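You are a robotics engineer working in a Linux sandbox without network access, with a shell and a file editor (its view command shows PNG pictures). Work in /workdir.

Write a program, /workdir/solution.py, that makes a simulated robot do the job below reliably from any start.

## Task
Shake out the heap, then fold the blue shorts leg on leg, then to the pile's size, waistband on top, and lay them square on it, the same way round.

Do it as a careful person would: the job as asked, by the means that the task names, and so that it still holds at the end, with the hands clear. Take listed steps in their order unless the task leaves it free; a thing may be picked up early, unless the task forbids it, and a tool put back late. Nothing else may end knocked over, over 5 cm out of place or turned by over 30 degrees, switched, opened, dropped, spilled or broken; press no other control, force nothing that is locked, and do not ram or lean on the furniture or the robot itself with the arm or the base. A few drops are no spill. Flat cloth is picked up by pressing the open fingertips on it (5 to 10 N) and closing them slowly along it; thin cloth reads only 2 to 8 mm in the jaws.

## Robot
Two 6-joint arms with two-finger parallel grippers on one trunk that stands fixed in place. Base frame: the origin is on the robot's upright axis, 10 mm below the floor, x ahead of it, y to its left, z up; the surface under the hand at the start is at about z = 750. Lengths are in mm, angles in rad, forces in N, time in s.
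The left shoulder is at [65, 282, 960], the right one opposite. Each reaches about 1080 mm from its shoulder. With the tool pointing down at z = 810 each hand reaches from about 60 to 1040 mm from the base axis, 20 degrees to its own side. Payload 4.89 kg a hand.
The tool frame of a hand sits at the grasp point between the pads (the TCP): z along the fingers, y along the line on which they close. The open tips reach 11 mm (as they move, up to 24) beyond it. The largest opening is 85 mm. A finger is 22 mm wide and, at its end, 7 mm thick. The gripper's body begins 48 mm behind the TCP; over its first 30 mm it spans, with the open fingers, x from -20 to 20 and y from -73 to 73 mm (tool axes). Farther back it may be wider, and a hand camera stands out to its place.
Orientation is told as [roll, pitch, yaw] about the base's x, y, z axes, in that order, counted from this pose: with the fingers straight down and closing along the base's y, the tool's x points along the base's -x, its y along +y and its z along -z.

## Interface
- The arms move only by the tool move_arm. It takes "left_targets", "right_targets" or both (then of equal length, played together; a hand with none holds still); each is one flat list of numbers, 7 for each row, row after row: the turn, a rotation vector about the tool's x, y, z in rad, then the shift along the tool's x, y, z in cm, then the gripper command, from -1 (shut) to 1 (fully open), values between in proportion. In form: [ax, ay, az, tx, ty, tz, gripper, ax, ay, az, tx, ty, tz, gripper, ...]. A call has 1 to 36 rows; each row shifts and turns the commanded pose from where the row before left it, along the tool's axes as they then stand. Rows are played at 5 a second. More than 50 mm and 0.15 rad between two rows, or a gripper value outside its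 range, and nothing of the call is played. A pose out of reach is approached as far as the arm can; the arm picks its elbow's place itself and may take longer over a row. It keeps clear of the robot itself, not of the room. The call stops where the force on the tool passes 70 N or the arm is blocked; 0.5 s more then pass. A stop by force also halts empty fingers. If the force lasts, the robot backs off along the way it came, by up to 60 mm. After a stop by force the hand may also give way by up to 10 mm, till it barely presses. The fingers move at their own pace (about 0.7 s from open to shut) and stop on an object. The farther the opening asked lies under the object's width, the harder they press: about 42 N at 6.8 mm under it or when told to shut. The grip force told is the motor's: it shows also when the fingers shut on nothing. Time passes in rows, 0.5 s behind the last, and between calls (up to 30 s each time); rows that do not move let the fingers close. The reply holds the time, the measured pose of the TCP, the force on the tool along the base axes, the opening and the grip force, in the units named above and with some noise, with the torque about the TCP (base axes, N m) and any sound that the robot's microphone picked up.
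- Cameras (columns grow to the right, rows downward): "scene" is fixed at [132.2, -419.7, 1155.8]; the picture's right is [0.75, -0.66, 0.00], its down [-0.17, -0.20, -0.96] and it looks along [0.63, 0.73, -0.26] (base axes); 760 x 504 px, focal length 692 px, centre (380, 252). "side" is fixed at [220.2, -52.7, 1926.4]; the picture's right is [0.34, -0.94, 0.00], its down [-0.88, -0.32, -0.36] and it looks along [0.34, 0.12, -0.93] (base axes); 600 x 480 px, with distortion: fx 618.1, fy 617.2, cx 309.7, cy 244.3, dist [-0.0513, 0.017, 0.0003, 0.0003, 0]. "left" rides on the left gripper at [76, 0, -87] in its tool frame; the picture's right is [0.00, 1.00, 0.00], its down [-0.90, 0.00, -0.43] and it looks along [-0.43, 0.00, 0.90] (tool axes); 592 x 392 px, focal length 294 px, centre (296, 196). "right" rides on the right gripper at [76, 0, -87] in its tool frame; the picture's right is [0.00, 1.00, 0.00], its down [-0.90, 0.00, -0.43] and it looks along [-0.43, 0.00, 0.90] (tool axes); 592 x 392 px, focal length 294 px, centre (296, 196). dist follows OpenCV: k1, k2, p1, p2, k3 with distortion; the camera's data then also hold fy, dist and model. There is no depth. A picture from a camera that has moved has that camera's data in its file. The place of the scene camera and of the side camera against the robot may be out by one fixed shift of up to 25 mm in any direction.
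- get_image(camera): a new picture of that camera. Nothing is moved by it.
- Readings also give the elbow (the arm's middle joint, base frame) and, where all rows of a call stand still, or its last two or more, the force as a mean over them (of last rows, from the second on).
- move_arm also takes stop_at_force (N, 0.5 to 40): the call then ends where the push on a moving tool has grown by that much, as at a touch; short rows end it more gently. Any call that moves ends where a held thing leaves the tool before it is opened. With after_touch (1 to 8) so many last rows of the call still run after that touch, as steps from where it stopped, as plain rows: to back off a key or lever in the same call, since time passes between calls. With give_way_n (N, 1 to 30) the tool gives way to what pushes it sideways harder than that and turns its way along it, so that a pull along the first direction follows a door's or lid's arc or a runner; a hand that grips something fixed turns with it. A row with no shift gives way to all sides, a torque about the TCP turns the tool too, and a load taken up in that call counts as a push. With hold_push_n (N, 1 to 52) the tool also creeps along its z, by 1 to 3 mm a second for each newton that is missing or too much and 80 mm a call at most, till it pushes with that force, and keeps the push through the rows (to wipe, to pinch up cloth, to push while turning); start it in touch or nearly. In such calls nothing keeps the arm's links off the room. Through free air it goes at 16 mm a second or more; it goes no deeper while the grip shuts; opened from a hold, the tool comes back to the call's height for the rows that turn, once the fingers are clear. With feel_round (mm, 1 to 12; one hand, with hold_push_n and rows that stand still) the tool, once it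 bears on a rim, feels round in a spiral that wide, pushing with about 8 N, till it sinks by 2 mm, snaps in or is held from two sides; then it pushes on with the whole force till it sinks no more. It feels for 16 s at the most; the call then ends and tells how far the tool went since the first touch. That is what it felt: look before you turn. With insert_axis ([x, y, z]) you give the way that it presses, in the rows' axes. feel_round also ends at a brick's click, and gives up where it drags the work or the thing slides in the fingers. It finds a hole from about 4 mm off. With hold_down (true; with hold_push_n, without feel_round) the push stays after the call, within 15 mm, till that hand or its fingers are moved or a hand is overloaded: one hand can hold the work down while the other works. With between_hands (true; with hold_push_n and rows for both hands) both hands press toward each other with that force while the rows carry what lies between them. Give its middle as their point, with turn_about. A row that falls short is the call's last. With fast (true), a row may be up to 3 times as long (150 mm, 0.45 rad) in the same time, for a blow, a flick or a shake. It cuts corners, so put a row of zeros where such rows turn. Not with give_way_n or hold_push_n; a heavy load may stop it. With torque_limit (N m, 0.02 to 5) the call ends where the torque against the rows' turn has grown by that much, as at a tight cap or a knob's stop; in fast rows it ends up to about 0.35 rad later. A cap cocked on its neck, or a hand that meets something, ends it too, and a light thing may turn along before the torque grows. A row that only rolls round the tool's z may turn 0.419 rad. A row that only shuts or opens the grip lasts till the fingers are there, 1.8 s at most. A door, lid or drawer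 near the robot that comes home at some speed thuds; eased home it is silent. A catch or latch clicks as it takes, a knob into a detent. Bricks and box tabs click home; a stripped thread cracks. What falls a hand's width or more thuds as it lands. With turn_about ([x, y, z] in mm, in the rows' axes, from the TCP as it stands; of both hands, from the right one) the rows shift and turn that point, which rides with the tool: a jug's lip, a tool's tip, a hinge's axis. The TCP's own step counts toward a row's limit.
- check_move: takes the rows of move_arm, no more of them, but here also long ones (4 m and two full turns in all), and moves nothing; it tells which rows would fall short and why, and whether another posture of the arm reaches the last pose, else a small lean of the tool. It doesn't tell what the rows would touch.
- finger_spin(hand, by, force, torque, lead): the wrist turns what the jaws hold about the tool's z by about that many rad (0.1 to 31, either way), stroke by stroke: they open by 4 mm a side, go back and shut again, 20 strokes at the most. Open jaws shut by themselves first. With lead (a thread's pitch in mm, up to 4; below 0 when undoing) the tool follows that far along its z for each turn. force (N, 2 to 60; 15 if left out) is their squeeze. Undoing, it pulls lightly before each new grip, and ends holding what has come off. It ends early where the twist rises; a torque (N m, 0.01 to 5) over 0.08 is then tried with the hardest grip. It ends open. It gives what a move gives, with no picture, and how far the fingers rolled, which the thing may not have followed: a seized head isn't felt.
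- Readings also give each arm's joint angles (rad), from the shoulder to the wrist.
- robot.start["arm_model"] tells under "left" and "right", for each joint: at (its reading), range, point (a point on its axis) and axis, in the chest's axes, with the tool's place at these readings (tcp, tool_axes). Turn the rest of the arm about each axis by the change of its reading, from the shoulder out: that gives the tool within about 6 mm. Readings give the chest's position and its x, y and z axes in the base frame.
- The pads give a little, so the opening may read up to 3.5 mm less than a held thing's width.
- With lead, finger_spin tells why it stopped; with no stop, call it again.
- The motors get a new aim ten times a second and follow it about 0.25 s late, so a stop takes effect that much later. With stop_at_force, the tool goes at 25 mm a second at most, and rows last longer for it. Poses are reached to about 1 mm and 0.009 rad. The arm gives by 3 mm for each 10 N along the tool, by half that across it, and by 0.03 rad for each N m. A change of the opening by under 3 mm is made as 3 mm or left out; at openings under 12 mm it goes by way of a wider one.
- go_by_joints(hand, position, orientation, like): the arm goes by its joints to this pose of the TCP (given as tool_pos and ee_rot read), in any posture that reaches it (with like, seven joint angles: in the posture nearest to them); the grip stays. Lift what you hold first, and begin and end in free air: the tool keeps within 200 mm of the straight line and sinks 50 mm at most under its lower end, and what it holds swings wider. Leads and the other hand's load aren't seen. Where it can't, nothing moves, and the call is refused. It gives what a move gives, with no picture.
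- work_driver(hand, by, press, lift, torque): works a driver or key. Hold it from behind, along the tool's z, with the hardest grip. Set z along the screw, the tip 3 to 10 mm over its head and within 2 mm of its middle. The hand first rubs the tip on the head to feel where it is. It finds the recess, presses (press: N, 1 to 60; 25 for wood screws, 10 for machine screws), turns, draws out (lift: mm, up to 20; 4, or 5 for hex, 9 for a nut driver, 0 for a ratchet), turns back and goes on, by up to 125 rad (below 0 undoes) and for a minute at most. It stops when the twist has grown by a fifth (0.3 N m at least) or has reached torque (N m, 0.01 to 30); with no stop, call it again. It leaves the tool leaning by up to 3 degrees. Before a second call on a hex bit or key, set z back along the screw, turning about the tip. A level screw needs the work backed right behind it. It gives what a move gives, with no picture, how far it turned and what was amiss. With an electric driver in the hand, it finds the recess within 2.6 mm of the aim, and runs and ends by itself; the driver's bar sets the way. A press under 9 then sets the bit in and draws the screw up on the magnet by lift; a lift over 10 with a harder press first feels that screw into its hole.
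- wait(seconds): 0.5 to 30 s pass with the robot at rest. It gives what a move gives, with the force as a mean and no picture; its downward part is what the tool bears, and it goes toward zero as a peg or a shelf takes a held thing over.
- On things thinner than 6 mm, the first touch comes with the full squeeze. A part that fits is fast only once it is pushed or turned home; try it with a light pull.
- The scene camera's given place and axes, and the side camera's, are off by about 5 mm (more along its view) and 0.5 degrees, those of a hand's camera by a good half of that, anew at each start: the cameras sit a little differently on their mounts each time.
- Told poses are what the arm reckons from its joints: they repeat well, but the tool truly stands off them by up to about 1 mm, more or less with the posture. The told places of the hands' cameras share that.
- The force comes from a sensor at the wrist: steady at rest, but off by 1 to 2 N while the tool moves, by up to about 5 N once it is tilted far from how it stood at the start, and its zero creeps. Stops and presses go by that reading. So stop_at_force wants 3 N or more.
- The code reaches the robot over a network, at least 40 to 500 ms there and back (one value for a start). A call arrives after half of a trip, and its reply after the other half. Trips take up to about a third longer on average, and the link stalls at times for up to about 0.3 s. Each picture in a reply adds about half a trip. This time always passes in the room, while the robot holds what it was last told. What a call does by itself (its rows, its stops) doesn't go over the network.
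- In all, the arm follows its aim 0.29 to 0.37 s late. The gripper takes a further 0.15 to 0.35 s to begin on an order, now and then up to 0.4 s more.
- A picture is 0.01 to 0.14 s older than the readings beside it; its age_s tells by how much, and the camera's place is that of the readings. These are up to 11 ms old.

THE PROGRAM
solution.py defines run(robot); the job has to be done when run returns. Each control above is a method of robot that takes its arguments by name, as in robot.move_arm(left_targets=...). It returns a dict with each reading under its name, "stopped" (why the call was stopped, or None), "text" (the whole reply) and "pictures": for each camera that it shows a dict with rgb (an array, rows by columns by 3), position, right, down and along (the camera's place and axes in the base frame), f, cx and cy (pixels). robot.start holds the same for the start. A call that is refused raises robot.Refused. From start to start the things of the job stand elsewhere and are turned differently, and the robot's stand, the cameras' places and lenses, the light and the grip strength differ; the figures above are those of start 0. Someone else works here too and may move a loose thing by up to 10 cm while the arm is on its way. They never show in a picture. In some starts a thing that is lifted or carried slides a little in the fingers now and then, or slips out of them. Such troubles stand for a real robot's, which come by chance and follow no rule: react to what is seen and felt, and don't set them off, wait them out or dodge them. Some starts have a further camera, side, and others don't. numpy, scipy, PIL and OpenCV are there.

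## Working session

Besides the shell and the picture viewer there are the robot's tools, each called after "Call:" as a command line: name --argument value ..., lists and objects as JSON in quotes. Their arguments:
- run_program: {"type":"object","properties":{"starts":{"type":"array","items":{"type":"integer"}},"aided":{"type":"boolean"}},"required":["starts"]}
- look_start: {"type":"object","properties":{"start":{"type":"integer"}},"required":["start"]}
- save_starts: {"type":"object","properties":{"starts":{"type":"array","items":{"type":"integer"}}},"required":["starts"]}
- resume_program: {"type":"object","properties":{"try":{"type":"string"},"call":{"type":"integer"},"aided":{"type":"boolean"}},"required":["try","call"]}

Start 0 reads:
time: 0.0
left_tool_pos: [664.2, 306.7, 1012.0]
left_ee_rot: [-0.002, 0.0, -0.002]
left_contact_force: [0.0, 0.0, 0.0]
left_wrist_torque: [0.0, 0.0, 0.0]
left_opening: 85.3
left_finger_force: 0.0
left_joint angles: [-0.035, 0.297, 0.0, 1.564, 1.861, 1.569, -0.037]
left_elbow: [185.0, 416.9, 1365.9]
right_tool_pos: [586.0, -100.7, 1027.0]
right_ee_rot: [0.0, 0.0, 0.002]
right_contact_force: [0.0, 0.0, 0.0]
right_wrist_torque: [0.0, 0.0, 0.0]
right_opening: 85.3
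right_finger_force: 0.0
right_joint angles: [0.326, 0.288, 0.0, 1.536, 1.826, 1.571, 0.325]
right_elbow: [172.1, -375.1, 1366.9]
chest position: [-0.1, -0.0, 959.9]
chest axes: [[1.0, 0.0, 0.0], [0.0, 1.0, 0.0], [0.0, 0.0, 1.0]]
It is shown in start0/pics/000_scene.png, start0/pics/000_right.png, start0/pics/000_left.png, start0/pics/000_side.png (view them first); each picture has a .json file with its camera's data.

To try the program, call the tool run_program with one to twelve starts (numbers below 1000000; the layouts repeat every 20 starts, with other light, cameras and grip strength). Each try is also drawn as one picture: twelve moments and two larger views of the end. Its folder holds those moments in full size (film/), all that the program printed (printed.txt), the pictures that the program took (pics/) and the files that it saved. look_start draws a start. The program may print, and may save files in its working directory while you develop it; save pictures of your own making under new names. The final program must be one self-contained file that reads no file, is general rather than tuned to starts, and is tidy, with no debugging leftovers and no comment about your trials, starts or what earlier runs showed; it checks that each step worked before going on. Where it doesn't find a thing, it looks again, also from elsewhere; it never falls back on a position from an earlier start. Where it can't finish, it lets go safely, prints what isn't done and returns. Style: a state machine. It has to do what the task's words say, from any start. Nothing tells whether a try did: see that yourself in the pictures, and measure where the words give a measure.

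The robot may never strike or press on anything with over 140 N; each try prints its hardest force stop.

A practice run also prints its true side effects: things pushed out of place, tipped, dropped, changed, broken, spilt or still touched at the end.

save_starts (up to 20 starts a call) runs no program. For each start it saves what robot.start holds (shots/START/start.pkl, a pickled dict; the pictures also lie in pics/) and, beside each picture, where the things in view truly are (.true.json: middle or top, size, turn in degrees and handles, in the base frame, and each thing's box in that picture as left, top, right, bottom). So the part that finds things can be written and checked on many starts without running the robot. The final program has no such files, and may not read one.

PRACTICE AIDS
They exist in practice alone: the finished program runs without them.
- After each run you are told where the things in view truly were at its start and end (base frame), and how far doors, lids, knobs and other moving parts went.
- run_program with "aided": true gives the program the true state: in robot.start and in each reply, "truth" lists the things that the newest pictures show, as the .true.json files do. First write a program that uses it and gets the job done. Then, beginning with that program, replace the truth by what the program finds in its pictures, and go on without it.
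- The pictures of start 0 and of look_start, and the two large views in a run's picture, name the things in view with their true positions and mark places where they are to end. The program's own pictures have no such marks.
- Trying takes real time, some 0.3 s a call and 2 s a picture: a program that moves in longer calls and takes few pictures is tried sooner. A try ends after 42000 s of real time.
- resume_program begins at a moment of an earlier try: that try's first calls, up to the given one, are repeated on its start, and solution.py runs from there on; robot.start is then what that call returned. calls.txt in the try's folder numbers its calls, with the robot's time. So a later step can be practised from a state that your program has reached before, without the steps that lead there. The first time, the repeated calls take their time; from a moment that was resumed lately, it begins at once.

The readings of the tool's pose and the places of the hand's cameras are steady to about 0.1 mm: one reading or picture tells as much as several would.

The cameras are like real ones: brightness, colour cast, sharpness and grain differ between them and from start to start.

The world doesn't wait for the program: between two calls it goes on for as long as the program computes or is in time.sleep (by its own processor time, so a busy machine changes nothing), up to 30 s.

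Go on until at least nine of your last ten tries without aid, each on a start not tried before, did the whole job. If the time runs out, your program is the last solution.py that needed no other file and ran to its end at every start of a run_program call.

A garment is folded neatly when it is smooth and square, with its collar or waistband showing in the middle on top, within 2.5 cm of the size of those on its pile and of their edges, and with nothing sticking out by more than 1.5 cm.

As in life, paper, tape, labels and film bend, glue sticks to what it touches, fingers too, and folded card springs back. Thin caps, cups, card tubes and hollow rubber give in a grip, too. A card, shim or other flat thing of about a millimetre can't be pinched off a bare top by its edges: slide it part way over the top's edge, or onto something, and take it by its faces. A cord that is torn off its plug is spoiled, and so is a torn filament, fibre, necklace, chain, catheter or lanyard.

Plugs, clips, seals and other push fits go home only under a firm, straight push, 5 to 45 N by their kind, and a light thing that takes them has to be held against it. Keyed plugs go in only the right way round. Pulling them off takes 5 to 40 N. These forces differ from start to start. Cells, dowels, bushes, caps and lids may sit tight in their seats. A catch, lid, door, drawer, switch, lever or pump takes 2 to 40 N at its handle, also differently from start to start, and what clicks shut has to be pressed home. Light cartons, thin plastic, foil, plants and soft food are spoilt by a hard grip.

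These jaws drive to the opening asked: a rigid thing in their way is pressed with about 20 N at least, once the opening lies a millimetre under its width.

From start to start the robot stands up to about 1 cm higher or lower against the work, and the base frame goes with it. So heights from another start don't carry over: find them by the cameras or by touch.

```bash
cd /workdir && ls -laR . | head -50 && cat start0/pics/*.json && nproc && free -g && python3 -c "import cv2,scipy,numpy;print(cv2.__version__,scipy.__version__,numpy.__version__)"
```

```text
.:
total 16
drwxr-xr-x  4 agent agent 4096 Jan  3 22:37 .
drwxr-xr-x 22 root  root  4096 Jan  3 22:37 ..
drwxr-xr-x  2 agent agent 4096 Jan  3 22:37 pics
drwxr-xr-x  3 agent agent 4096 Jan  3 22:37 start0

./pics:
total 8
drwxr-xr-x 2 agent agent 4096 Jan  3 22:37 .
drwxr-xr-x 4 agent agent 4096 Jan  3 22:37 ..

./start0:
total 12
drwxr-xr-x 3 agent agent 4096 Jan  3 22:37 .
drwxr-xr-x 4 agent agent 4096 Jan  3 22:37 ..
drwxr-xr-x 2 agent agent 4096 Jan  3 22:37 pics

./start0/pics:
total 1368
drwxr-xr-x 2 agent agent   4096 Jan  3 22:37 .
drwxr-xr-x 3 agent agent   4096 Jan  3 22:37 ..
-rw-r--r-- 1 agent agent    192 Jan  1  1970 000_left.json
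-rw-r--r-- 1 agent agent 308138 Jan  1  1970 000_left.png
-rw-r--r-- 1 agent agent    194 Jan  1  1970 000_right.json
-rw-r--r-- 1 agent agent 272411 Jan  1  1970 000_right.png
-rw-r--r-- 1 agent agent    197 Jan  1  1970 000_scene.json
-rw-r--r-- 1 agent agent 425946 Jan  1  1970 000_scene.png
-rw-r--r-- 1 agent agent    273 Jan  1  1970 000_side.json
-rw-r--r-- 1 agent agent 360626 Jan  1  1970 000_side.png
{"position": [587.7, 308.8, 1098.1], "right": [0.0009, 1.0, 0.0003], "down": [0.903, -0.0009, 0.4296], "along": [0.4296, -0.0001, -0.903], "f": 294.5, "cx": 296.0, "cy": 196.0, "age_s": 0.045}{"position": [509.6, -100.9, 1113.6], "right": [-0.0031, 1.0, 0.0012], "down": [0.9027, 0.0023, 0.4305], "along": [0.4305, 0.0025, -0.9027], "f": 294.5, "cx": 296.0, "cy": 196.0, "age_s": 0.032}{"position": [132.2, -419.7, 1155.8], "right": [0.7532, -0.6578, 0.0], "down": [-0.1732, -0.1983, -0.9647], "along": [0.6345, 0.7266, -0.2633], "f": 692.4, "cx": 380.0, "cy": 252.0, "age_s": 0.053}{"position": [220.2, -52.7, 1926.4], "right": [0.3418, -0.9398, 0.0], "down": [-0.8774, -0.3191, -0.3582], "along": [0.3366, 0.1224, -0.9337], "f": 618.1, "cx": 309.7, "cy": 244.3, "fy": 617.2, "dist": [-0.0513, 0.017, 0.0003, 0.0003, 0], "model": "radial", "age_s": 0.032}2
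               total        used        free      shared  buff/cache   available
Mem:               3           0           3           0           0           3
Swap:              0           0           0
4.12.0 1.16.1 2.3.5
```

View /workdir/start0/pics/000_scene.png

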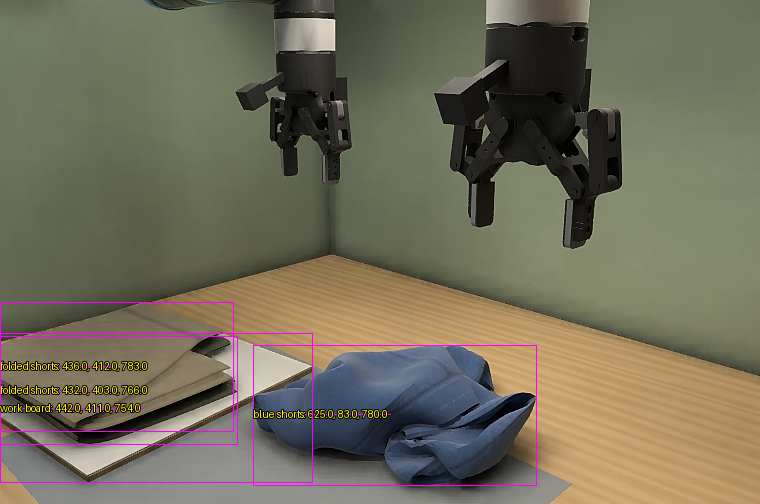

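View /workdir/start0/pics/000_side.png

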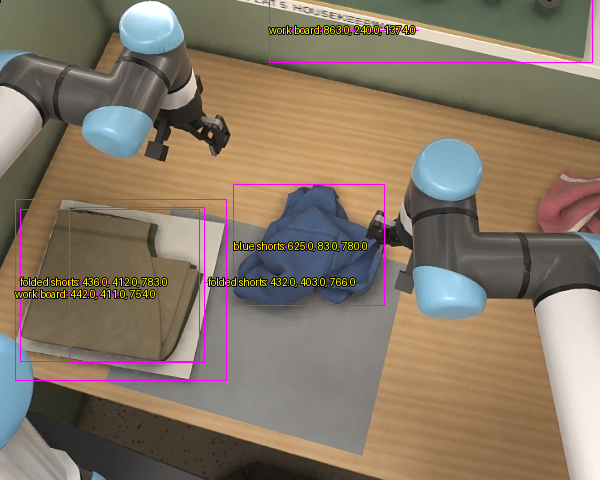

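View /workdir/start0/pics/000_left.png

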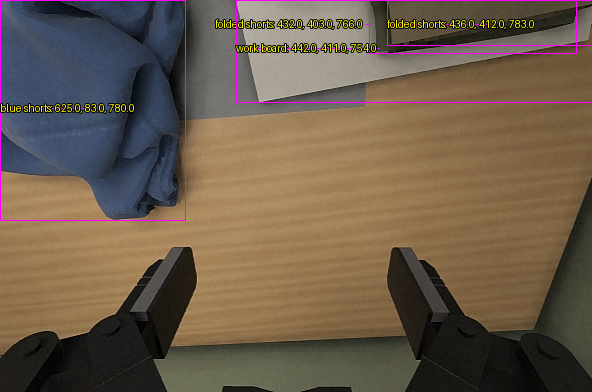

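View /workdir/start0/pics/000_right.png

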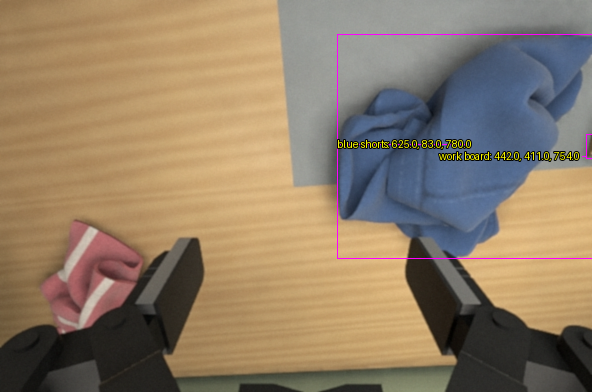

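Call:
save_starts --starts '[0,1,2,3,4,5,6,7,8,9,10,11,12,13,14,15,16,17,18,19]'

```text
shots/0: start.pkl, pics/000_scene.true.json, pics/000_right.true.json, pics/000_left.true.json, pics/000_side.true.json
shots/1: start.pkl, pics/000_scene.true.json, pics/000_right.true.json, pics/000_left.true.json, pics/000_side.true.json
shots/2: start.pkl, pics/000_scene.true.json, pics/000_right.true.json, pics/000_left.true.json, pics/000_side.true.json
shots/3: start.pkl, pics/000_scene.true.json, pics/000_right.true.json, pics/000_left.true.json, pics/000_side.true.json
shots/4: start.pkl, pics/000_scene.true.json, pics/000_right.true.json, pics/000_left.true.json, pics/000_side.true.json
shots/5: start.pkl, pics/000_scene.true.json, pics/000_right.true.json, pics/000_left.true.json, pics/000_side.true.json
shots/6: start.pkl, pics/000_scene.true.json, pics/000_right.true.json, pics/000_left.true.json, pics/000_side.true.json
shots/7: start.pkl, pics/000_scene.true.json, pics/000_right.true.json, pics/000_left.true.json, pics/000_side.true.json
shots/8: start.pkl, pics/000_scene.true.json, pics/000_right.true.json, pics/000_left.true.json, pics/000_side.true.json
shots/9: start.pkl, pics/000_scene.true.json, pics/000_right.true.json, pics/000_left.true.json, pics/000_side.true.json
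shots/10: start.pkl, pics/000_scene.true.json, pics/000_right.true.json, pics/000_left.true.json, pics/000_side.true.json
shots/11: start.pkl, pics/000_scene.true.json, pics/000_right.true.json, pics/000_left.true.json, pics/000_side.true.json
shots/12: start.pkl, pics/000_scene.true.json, pics/000_right.true.json, pics/000_left.true.json, pics/000_side.true.json
shots/13: start.pkl, pics/000_scene.true.json, pics/000_right.true.json, pics/000_left.true.json, pics/000_side.true.json
shots/14: start.pkl, pics/000_scene.true.json, pics/000_right.true.json, pics/000_left.true.json, pics/000_side.true.json
shots/15: start.pkl, pics/000_scene.true.json, pics/000_right.true.json, pics/000_left.true.json, pics/000_side.true.json
shots/16: start.pkl, pics/000_scene.true.json, pics/000_right.true.json, pics/000_left.true.json, pics/000_side.true.json
shots/17: start.pkl, pics/000_scene.true.json, pics/000_right.true.json, pics/000_left.true.json, pics/000_side.true.json
shots/18: start.pkl, pics/000_scene.true.json, pics/000_right.true.json, pics/000_left.true.json, pics/000_side.true.json
shots/19: start.pkl, pics/000_scene.true.json, pics/000_right.true.json, pics/000_left.true.json, pics/000_side.true.json
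```

```bash
cd /workdir && ls shots/0/pics; cat shots/0/pics/000_side.true.json; echo; cat shots/0/pics/000_scene.true.json; echo; python3 -c "
import pickle,pprint
d=pickle.load(open('shots/0/start.pkl','rb'))
for k,v in d.items():
    if k=='pictures':
        for c,p in v.items(): print(c,{a:(b if a!='rgb' else b.shape) for a,b in p.items()})
    else: print(k,':',v)
"; pip list 2>/dev/null; which gcc g++ cc clang
```

```text
000_left.json
000_left.png
000_left.true.json
000_right.json
000_right.png
000_right.true.json
000_scene.json
000_scene.png
000_scene.true.json
000_side.json
000_side.png
000_side.true.json
{"time_s": 0.0, "things": [{"name": "blue shorts", "centre": [625.0, 83.0, 780.0], "corners": [[495.0, 193.0, 780.0], [551.0, -12.0, 767.0], [683.0, -54.0, 820.0], [765.0, 145.0, 751.0]], "top_z": 844.0, "own_corners": [[602.0, 130.0, 751.0], [600.0, 17.0, 751.0], [574.0, 24.0, 778.0], [571.0, 102.0, 751.0]], "lies_open": 0.21, "neck": [651.0, 1.0, 799.0], "box": [233, 184, 384, 305]}, {"name": "folded shorts", "centre": [436.0, 412.0, 783.0], "size": [317.0, 278.0, 16.0], "yaw": -79.0, "tilt": 0, "foot_top_z": [775.0, 791.0], "box": [20, 209, 199, 361]}, {"name": "folded shorts", "centre": [432.0, 403.0, 766.0], "size": [317.0, 278.0, 16.0], "yaw": -81.0, "tilt": 0, "foot_top_z": [755.0, 777.0], "box": [69, 207, 204, 362]}, {"name": "work board", "centre": [442.0, 411.0, 754.0], "size": [350.0, 320.0, 9.0], "yaw": -80.0, "tilt": 0, "foot_top_z": [749.0, 758.0], "box": [15, 199, 226, 380]}, {"name": "work board", "centre": [863.0, 240.0, 1374.0], "size": [860.0, 340.0, 9.0], "yaw": -86.0, "tilt": 0, "foot_top_z": [1369.0, 1378.0], "box": [269, -5, 592, 62]}]}
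{"time_s": 0.0, "things": [{"name": "blue shorts", "centre": [625.0, 83.0, 780.0], "corners": [[495.0, 193.0, 780.0], [551.0, -12.0, 767.0], [683.0, -54.0, 820.0], [765.0, 145.0, 751.0]], "top_z": 844.0, "own_corners": [[602.0, 130.0, 751.0], [600.0, 17.0, 751.0], [574.0, 24.0, 778.0], [571.0, 102.0, 751.0]], "lies_open": 0.21, "neck": [651.0, 1.0, 799.0], "box": [253, 345, 536, 485]}, {"name": "folded shorts", "centre": [436.0, 412.0, 783.0], "size": [317.0, 278.0, 16.0], "yaw": -79.0, "tilt": 0, "foot_top_z": [775.0, 791.0], "box": [0, 302, 233, 431]}, {"name": "folded shorts", "centre": [432.0, 403.0, 766.0], "size": [317.0, 278.0, 16.0], "yaw": -81.0, "tilt": 0, "foot_top_z": [755.0, 777.0], "box": [0, 336, 237, 444]}, {"name": "work board", "centre": [442.0, 411.0, 754.0], "size": [350.0, 320.0, 9.0], "yaw": -80.0, "tilt": 0, "foot_top_z": [749.0, 758.0], "box": [0, 333, 312, 482]}, {"name": "work board", "centre": [863.0, 240.0, 1374.0], "size": [860.0, 340.0, 9.0], "yaw": -86.0, "tilt": 0, "foot_top_z": [1369.0, 1378.0]}]}
stopped : None
text : time: 0.0
left_tool_pos: [664.2, 306.7, 1012.0]
left_ee_rot: [-0.002, 0.0, -0.002]
left_contact_force: [0.0, 0.0, 0.0]
left_wrist_torque: [0.0, 0.0, 0.0]
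left_opening: 85.3
left_finger_force: 0.0
left_joint angles: [-0.035, 0.297, 0.0, 1.564, 1.861, 1.569, -0.037]
left_elbow: [185.0, 416.9, 1365.9]
right_tool_pos: [586.0, -100.7, 1027.0]
right_ee_rot: [0.0, 0.0, 0.002]
right_contact_force: [0.0, 0.0, 0.0]
right_wrist_torque: [0.0, 0.0, 0.0]
right_opening: 85.3
right_finger_force: 0.0
right_joint angles: [0.326, 0.288, 0.0, 1.536, 1.826, 1.571, 0.325]
right_elbow: [172.1, -375.1, 1366.9]
chest position: [-0.1, -0.0, 959.9]
chest axes: [[1.0, 0.0, 0.0], [0.0, 1.0, 0.0], [0.0, 0.0, 1.0]]
time : 0.0
left_tool_pos : [664.2, 306.7, 1012.0]
left_ee_rot : [-0.002, 0.0, -0.002]
left_contact_force : [0.0, 0.0, 0.0]
left_wrist_torque : [0.0, 0.0, 0.0]
left_opening : 85.3
left_finger_force : 0.0
left_joint angles : [-0.035, 0.297, 0.0, 1.564, 1.861, 1.569, -0.037]
left_elbow : [185.0, 416.9, 1365.9]
right_tool_pos : [586.0, -100.7, 1027.0]
right_ee_rot : [0.0, 0.0, 0.002]
right_contact_force : [0.0, 0.0, 0.0]
right_wrist_torque : [0.0, 0.0, 0.0]
right_opening : 85.3
right_finger_force : 0.0
right_joint angles : [0.326, 0.288, 0.0, 1.536, 1.826, 1.571, 0.325]
right_elbow : [172.1, -375.1, 1366.9]
chest position : [-0.1, -0.0, 959.9]
chest axes : [[1.0, 0.0, 0.0], [0.0, 1.0, 0.0], [0.0, 0.0, 1.0]]
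scene {'position': array([ 132.2, -419.7, 1155.8]), 'right': array([ 0.7532, -0.6578,  0.    ]), 'down': array([-0.1732, -0.1983, -0.9647]), 'along': array([ 0.6345,  0.7266, -0.2633]), 'f': 692.4, 'cx': 380.0, 'cy': 252.0, 'age_s': 0.053, 'rgb': (504, 760, 3)}
right {'position': array([ 509.6, -100.9, 1113.6]), 'right': array([-0.0031,  1.    ,  0.0012]), 'down': array([0.9027, 0.0023, 0.4305]), 'along': array([ 0.4305,  0.0025, -0.9027]), 'f': 294.5, 'cx': 296.0, 'cy': 196.0, 'age_s': 0.032, 'rgb': (392, 592, 3)}
left {'position': array([ 587.7,  308.8, 1098.1]), 'right': array([9.e-04, 1.e+00, 3.e-04]), 'down': array([ 9.030e-01, -9.000e-04,  4.296e-01]), 'along': array([ 4.296e-01, -1.000e-04, -9.030e-01]), 'f': 294.5, 'cx': 296.0, 'cy': 196.0, 'age_s': 0.045, 'rgb': (392, 592, 3)}
side {'position': array([ 220.2,  -52.7, 1926.4]), 'right': array([ 0.3418, -0.9398,  0.    ]), 'down': array([-0.8774, -0.3191, -0.3582]), 'along': array([ 0.3366,  0.1224, -0.9337]), 'f': 618.1, 'cx': 309.7, 'cy': 244.3, 'fy': 617.2, 'dist': array([-0.0513,  0.017 ,  0.0003,  0.0003,  0.    ]), 'model': 'radial', 'age_s': 0.032, 'rgb': (480, 600, 3)}
arm_model : {'left': {'at': [-0.03491, 0.2974, 0.0, 1.56382, 1.8607, 1.56975, -0.03752], 'range': [[-2.96706, 2.96706], [-1.65806, 1.95477], [0.0, 0.0], [0.03491, 2.86234], [-1.15192, 4.76475], [-2.96706, 2.96706], [-3.05433, 3.05433]], 'point': [[60.0, 420.0, 0.0], [64.8, 282.1, 0.0], [64.8, 282.1, 0.0], [184.7, 417.4, 406.3], [560.1, 430.5, 294.1], [564.5, 303.6, 294.1], [664.4, 306.9, 194.0]], 'axis': [[0.0, 0.0, -1.0], [-0.0349, 0.9994, 0.0], [0.0, 0.0, 0.0], [-0.0349, 0.9994, 0.0], [0.0349, -0.9994, 0.0], [0.9994, 0.0349, -0.0005], [0.0005, 0.0011, 1.0]], 'slides': [False, False, False, False, False, False, False], 'tcp': [664.4, 306.8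, 52.0], 'tool_axes': [[-1.0, 0.0025, 0.0005], [0.0025, 1.0, -0.0011], [-0.0005, -0.0011, -1.0]]}, 'right': {'at': [0.32585, 0.2885, 0.0, 1.53659, 1.82561, 1.57097, 0.32446], 'range': [[-2.96706, 2.96706], [-1.65806, 1.95477], [0.0, 0.0], [0.03491, 2.86234], [-1.15192, 4.76475], [-2.96706, 2.96706], [-3.05433, 3.05433]], 'point': [[60.0, -420.0, 0.0], [15.8, -289.3, 0.0], [15.8, -289.3, 0.0], [172.3, -374.7, 407.4], [531.8, -253.2, 308.8], [491.1, -132.9, 308.8], [585.9, -100.9, 208.9]], 'axis': [[0.0, 0.0, 1.0], [-0.3201, 0.9474, 0.0], [0.0, 0.0, 0.0], [-0.3201, 0.9474, 0.0], [0.3201, -0.9474, 0.0], [-0.9474, -0.3201, -0.0005], [0.0005, -0.0001, -1.0]], 'slides': [False, False, False, False, False, False, False], 'tcp': [586.0, -100.9, 66.8], 'tool_axes': [[-1.0, -0.0014, -0.0005], [-0.0014, 1.0, -0.0001], [0.0005, -0.0001, -1.0]]}}which: no gcc in (/usr/local/sbin:/usr/local/bin:/usr/sbin:/usr/bin:/sbin:/bin)
which: no g++ in (/usr/local/sbin:/usr/local/bin:/usr/sbin:/usr/bin:/sbin:/bin)
which: no cc in (/usr/local/sbin:/usr/local/bin:/usr/sbin:/usr/bin:/sbin:/bin)
which: no clang in (/usr/local/sbin:/usr/local/bin:/usr/sbin:/usr/bin:/sbin:/bin)
```

```bash
cd /workdir && mkdir -p v && python3 -c "
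import pickle,cv2,numpy as np
for cam in ['side','scene']:
  for h in range(2):
    ims=[]
    for s in range(h*10,h*10+10):
        d=pickle.load(open(f'shots/{s}/start.pkl','rb'))
        p=d['pictures'].get(cam)
        im=np.zeros((384,480,3),np.uint8) if p is None else cv2.resize(p['rgb'][:,:,::-1],(480,384))
        cv2.putText(im,str(s),(5,25),0,1,(0,255,255),2)
        ims.append(im)
        if p: print(s,cam,p['position'],p['along'],p['f'],p['rgb'].shape)
    ims+= [np.zeros_like(ims[0])]*2
    cv2.imwrite(f'v/{cam}{h}.jpg',np.vstack([np.hstack(ims[i*4:i*4+4]) for i in range(3)]))
"
```

```text
0 side [ 220.2  -52.7 1926.4] [ 0.3366  0.1224 -0.9337] 618.1 (480, 600, 3)
1 side [ 463.4 -191.3 1632.6] [ 0.1651  0.1986 -0.9661] 618.1 (480, 600, 3)
2 side [ 504.6  -22.  1660.6] [ 0.0847  0.2643 -0.9607] 618.1 (480, 600, 3)
3 side [ 324.1 -169.6 1561.6] [ 0.3518  0.2986 -0.8872] 618.1 (480, 600, 3)
4 side [ 171.1  -52.2 1926.1] [ 0.3614  0.0114 -0.9324] 618.1 (480, 600, 3)
5 side [ 290.6  -60.1 1606.5] [ 0.3928  0.0999 -0.9142] 602.7 (480, 600, 3)
6 side [ 295.4   33.9 1643.4] [ 0.3103 -0.0325 -0.9501] 561.6 (480, 600, 3)
7 side [ 465.1   30.4 1573.3] [ 0.1342 -0.2475 -0.9595] 618.1 (480, 600, 3)
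8 side [ 385.8  -77.  1738.7] [ 0.2845  0.0732 -0.9559] 522.6 (480, 600, 3)
9 side [ 295.4  -30.1 1586.7] [ 0.4401 -0.0457 -0.8968] 618.1 (480, 600, 3)
10 side [ 345.3  161.2 1661.8] [ 0.3488 -0.1886 -0.918 ] 618.1 (480, 600, 3)
11 side [ 357.9  -19.2 1681.8] [ 2.981e-01 -9.000e-04 -9.545e-01] 537.1 (480, 600, 3)
12 side [ 327.5  -40.  1648. ] [ 0.319   0.1553 -0.9349] 618.1 (480, 600, 3)
13 side [ 302.6   25.6 1601.5] [ 0.3305 -0.0326 -0.9433] 618.1 (480, 600, 3)
14 side [  78.9  -13.6 1940.8] [ 0.4203  0.0779 -0.904 ] 618.1 (480, 600, 3)
15 side [ 465.3  -84.8 1644.7] [ 0.0034  0.2902 -0.957 ] 618.1 (480, 600, 3)
16 side [ 371.7  -33.1 1648.1] [ 0.193  -0.1157 -0.9743] 618.1 (480, 600, 3)
17 side [ 335.  -157.2 1614.5] [ 0.3408  0.1219 -0.9322] 618.1 (480, 600, 3)
18 side [ 265.8  115.9 1600. ] [ 0.4115 -0.1205 -0.9034] 618.1 (480, 600, 3)
19 side [ 292.4  -53.3 1631.6] [ 0.3356  0.1384 -0.9318] 608.6 (480, 600, 3)
0 scene [ 132.2 -419.7 1155.8] [ 0.6345  0.7266 -0.2633] 692.4 (504, 760, 3)
1 scene [  27.3 -563.9 1127. ] [ 0.7851  0.5793 -0.219 ] 692.4 (504, 760, 3)
2 scene [ 938.  -509.8 1193. ] [-0.55    0.7626 -0.3404] 692.4 (504, 760, 3)
3 scene [ 180.9  490.3 1183.8] [ 0.5498 -0.7704 -0.323 ] 692.4 (504, 760, 3)
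4 scene [  97.6  481.4 1169.2] [ 0.6805 -0.6766 -0.2814] 692.4 (504, 760, 3)
5 scene [  81.5 -518.9 1084.7] [ 0.7029  0.6927 -0.1618] 692.4 (504, 760, 3)
6 scene [  74.6  586.9 1074.6] [ 0.6254 -0.766  -0.1486] 692.4 (504, 760, 3)
7 scene [  65.3 -473.3 1127. ] [ 0.7682  0.5933 -0.2404] 692.4 (504, 760, 3)
8 scene [  12.3 -566.1 1135.5] [ 0.7793  0.5889 -0.2144] 692.4 (504, 760, 3)
9 scene [  68.8 -483.7 1205. ] [ 0.7583  0.5645 -0.326 ] 692.4 (504, 760, 3)
10 scene [ 140.2  560.5 1248. ] [ 0.5962 -0.7131 -0.3689] 692.4 (504, 760, 3)
11 scene [  43.   520.1 1114.7] [ 0.7708 -0.6042 -0.2017] 692.4 (504, 760, 3)
12 scene [ -27.8  524.4 1193. ] [ 0.8092 -0.51   -0.2918] 692.4 (504, 760, 3)
13 scene [ 797.7 -596.1 1073.9] [-0.4296  0.8821 -0.1932] 692.4 (504, 760, 3)
14 scene [  80.5  615.6 1222.8] [ 0.652  -0.6814 -0.3326] 692.4 (504, 760, 3)
15 scene [ -12.8  507.4 1114.9] [ 0.7523 -0.6252 -0.2078] 692.4 (504, 760, 3)
16 scene [ 115.8  517.4 1174. ] [ 0.6053 -0.7438 -0.2836] 692.4 (504, 760, 3)
17 scene [ 957.9  410.5 1167.8] [-0.6692 -0.6621 -0.3373] 692.4 (504, 760, 3)
18 scene [  92.   523.2 1206.6] [ 0.6262 -0.7147 -0.3116] 692.4 (504, 760, 3)
19 scene [  17.2  527.4 1182. ] [ 0.7324 -0.6193 -0.2831] 692.4 (504, 760, 3)
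```

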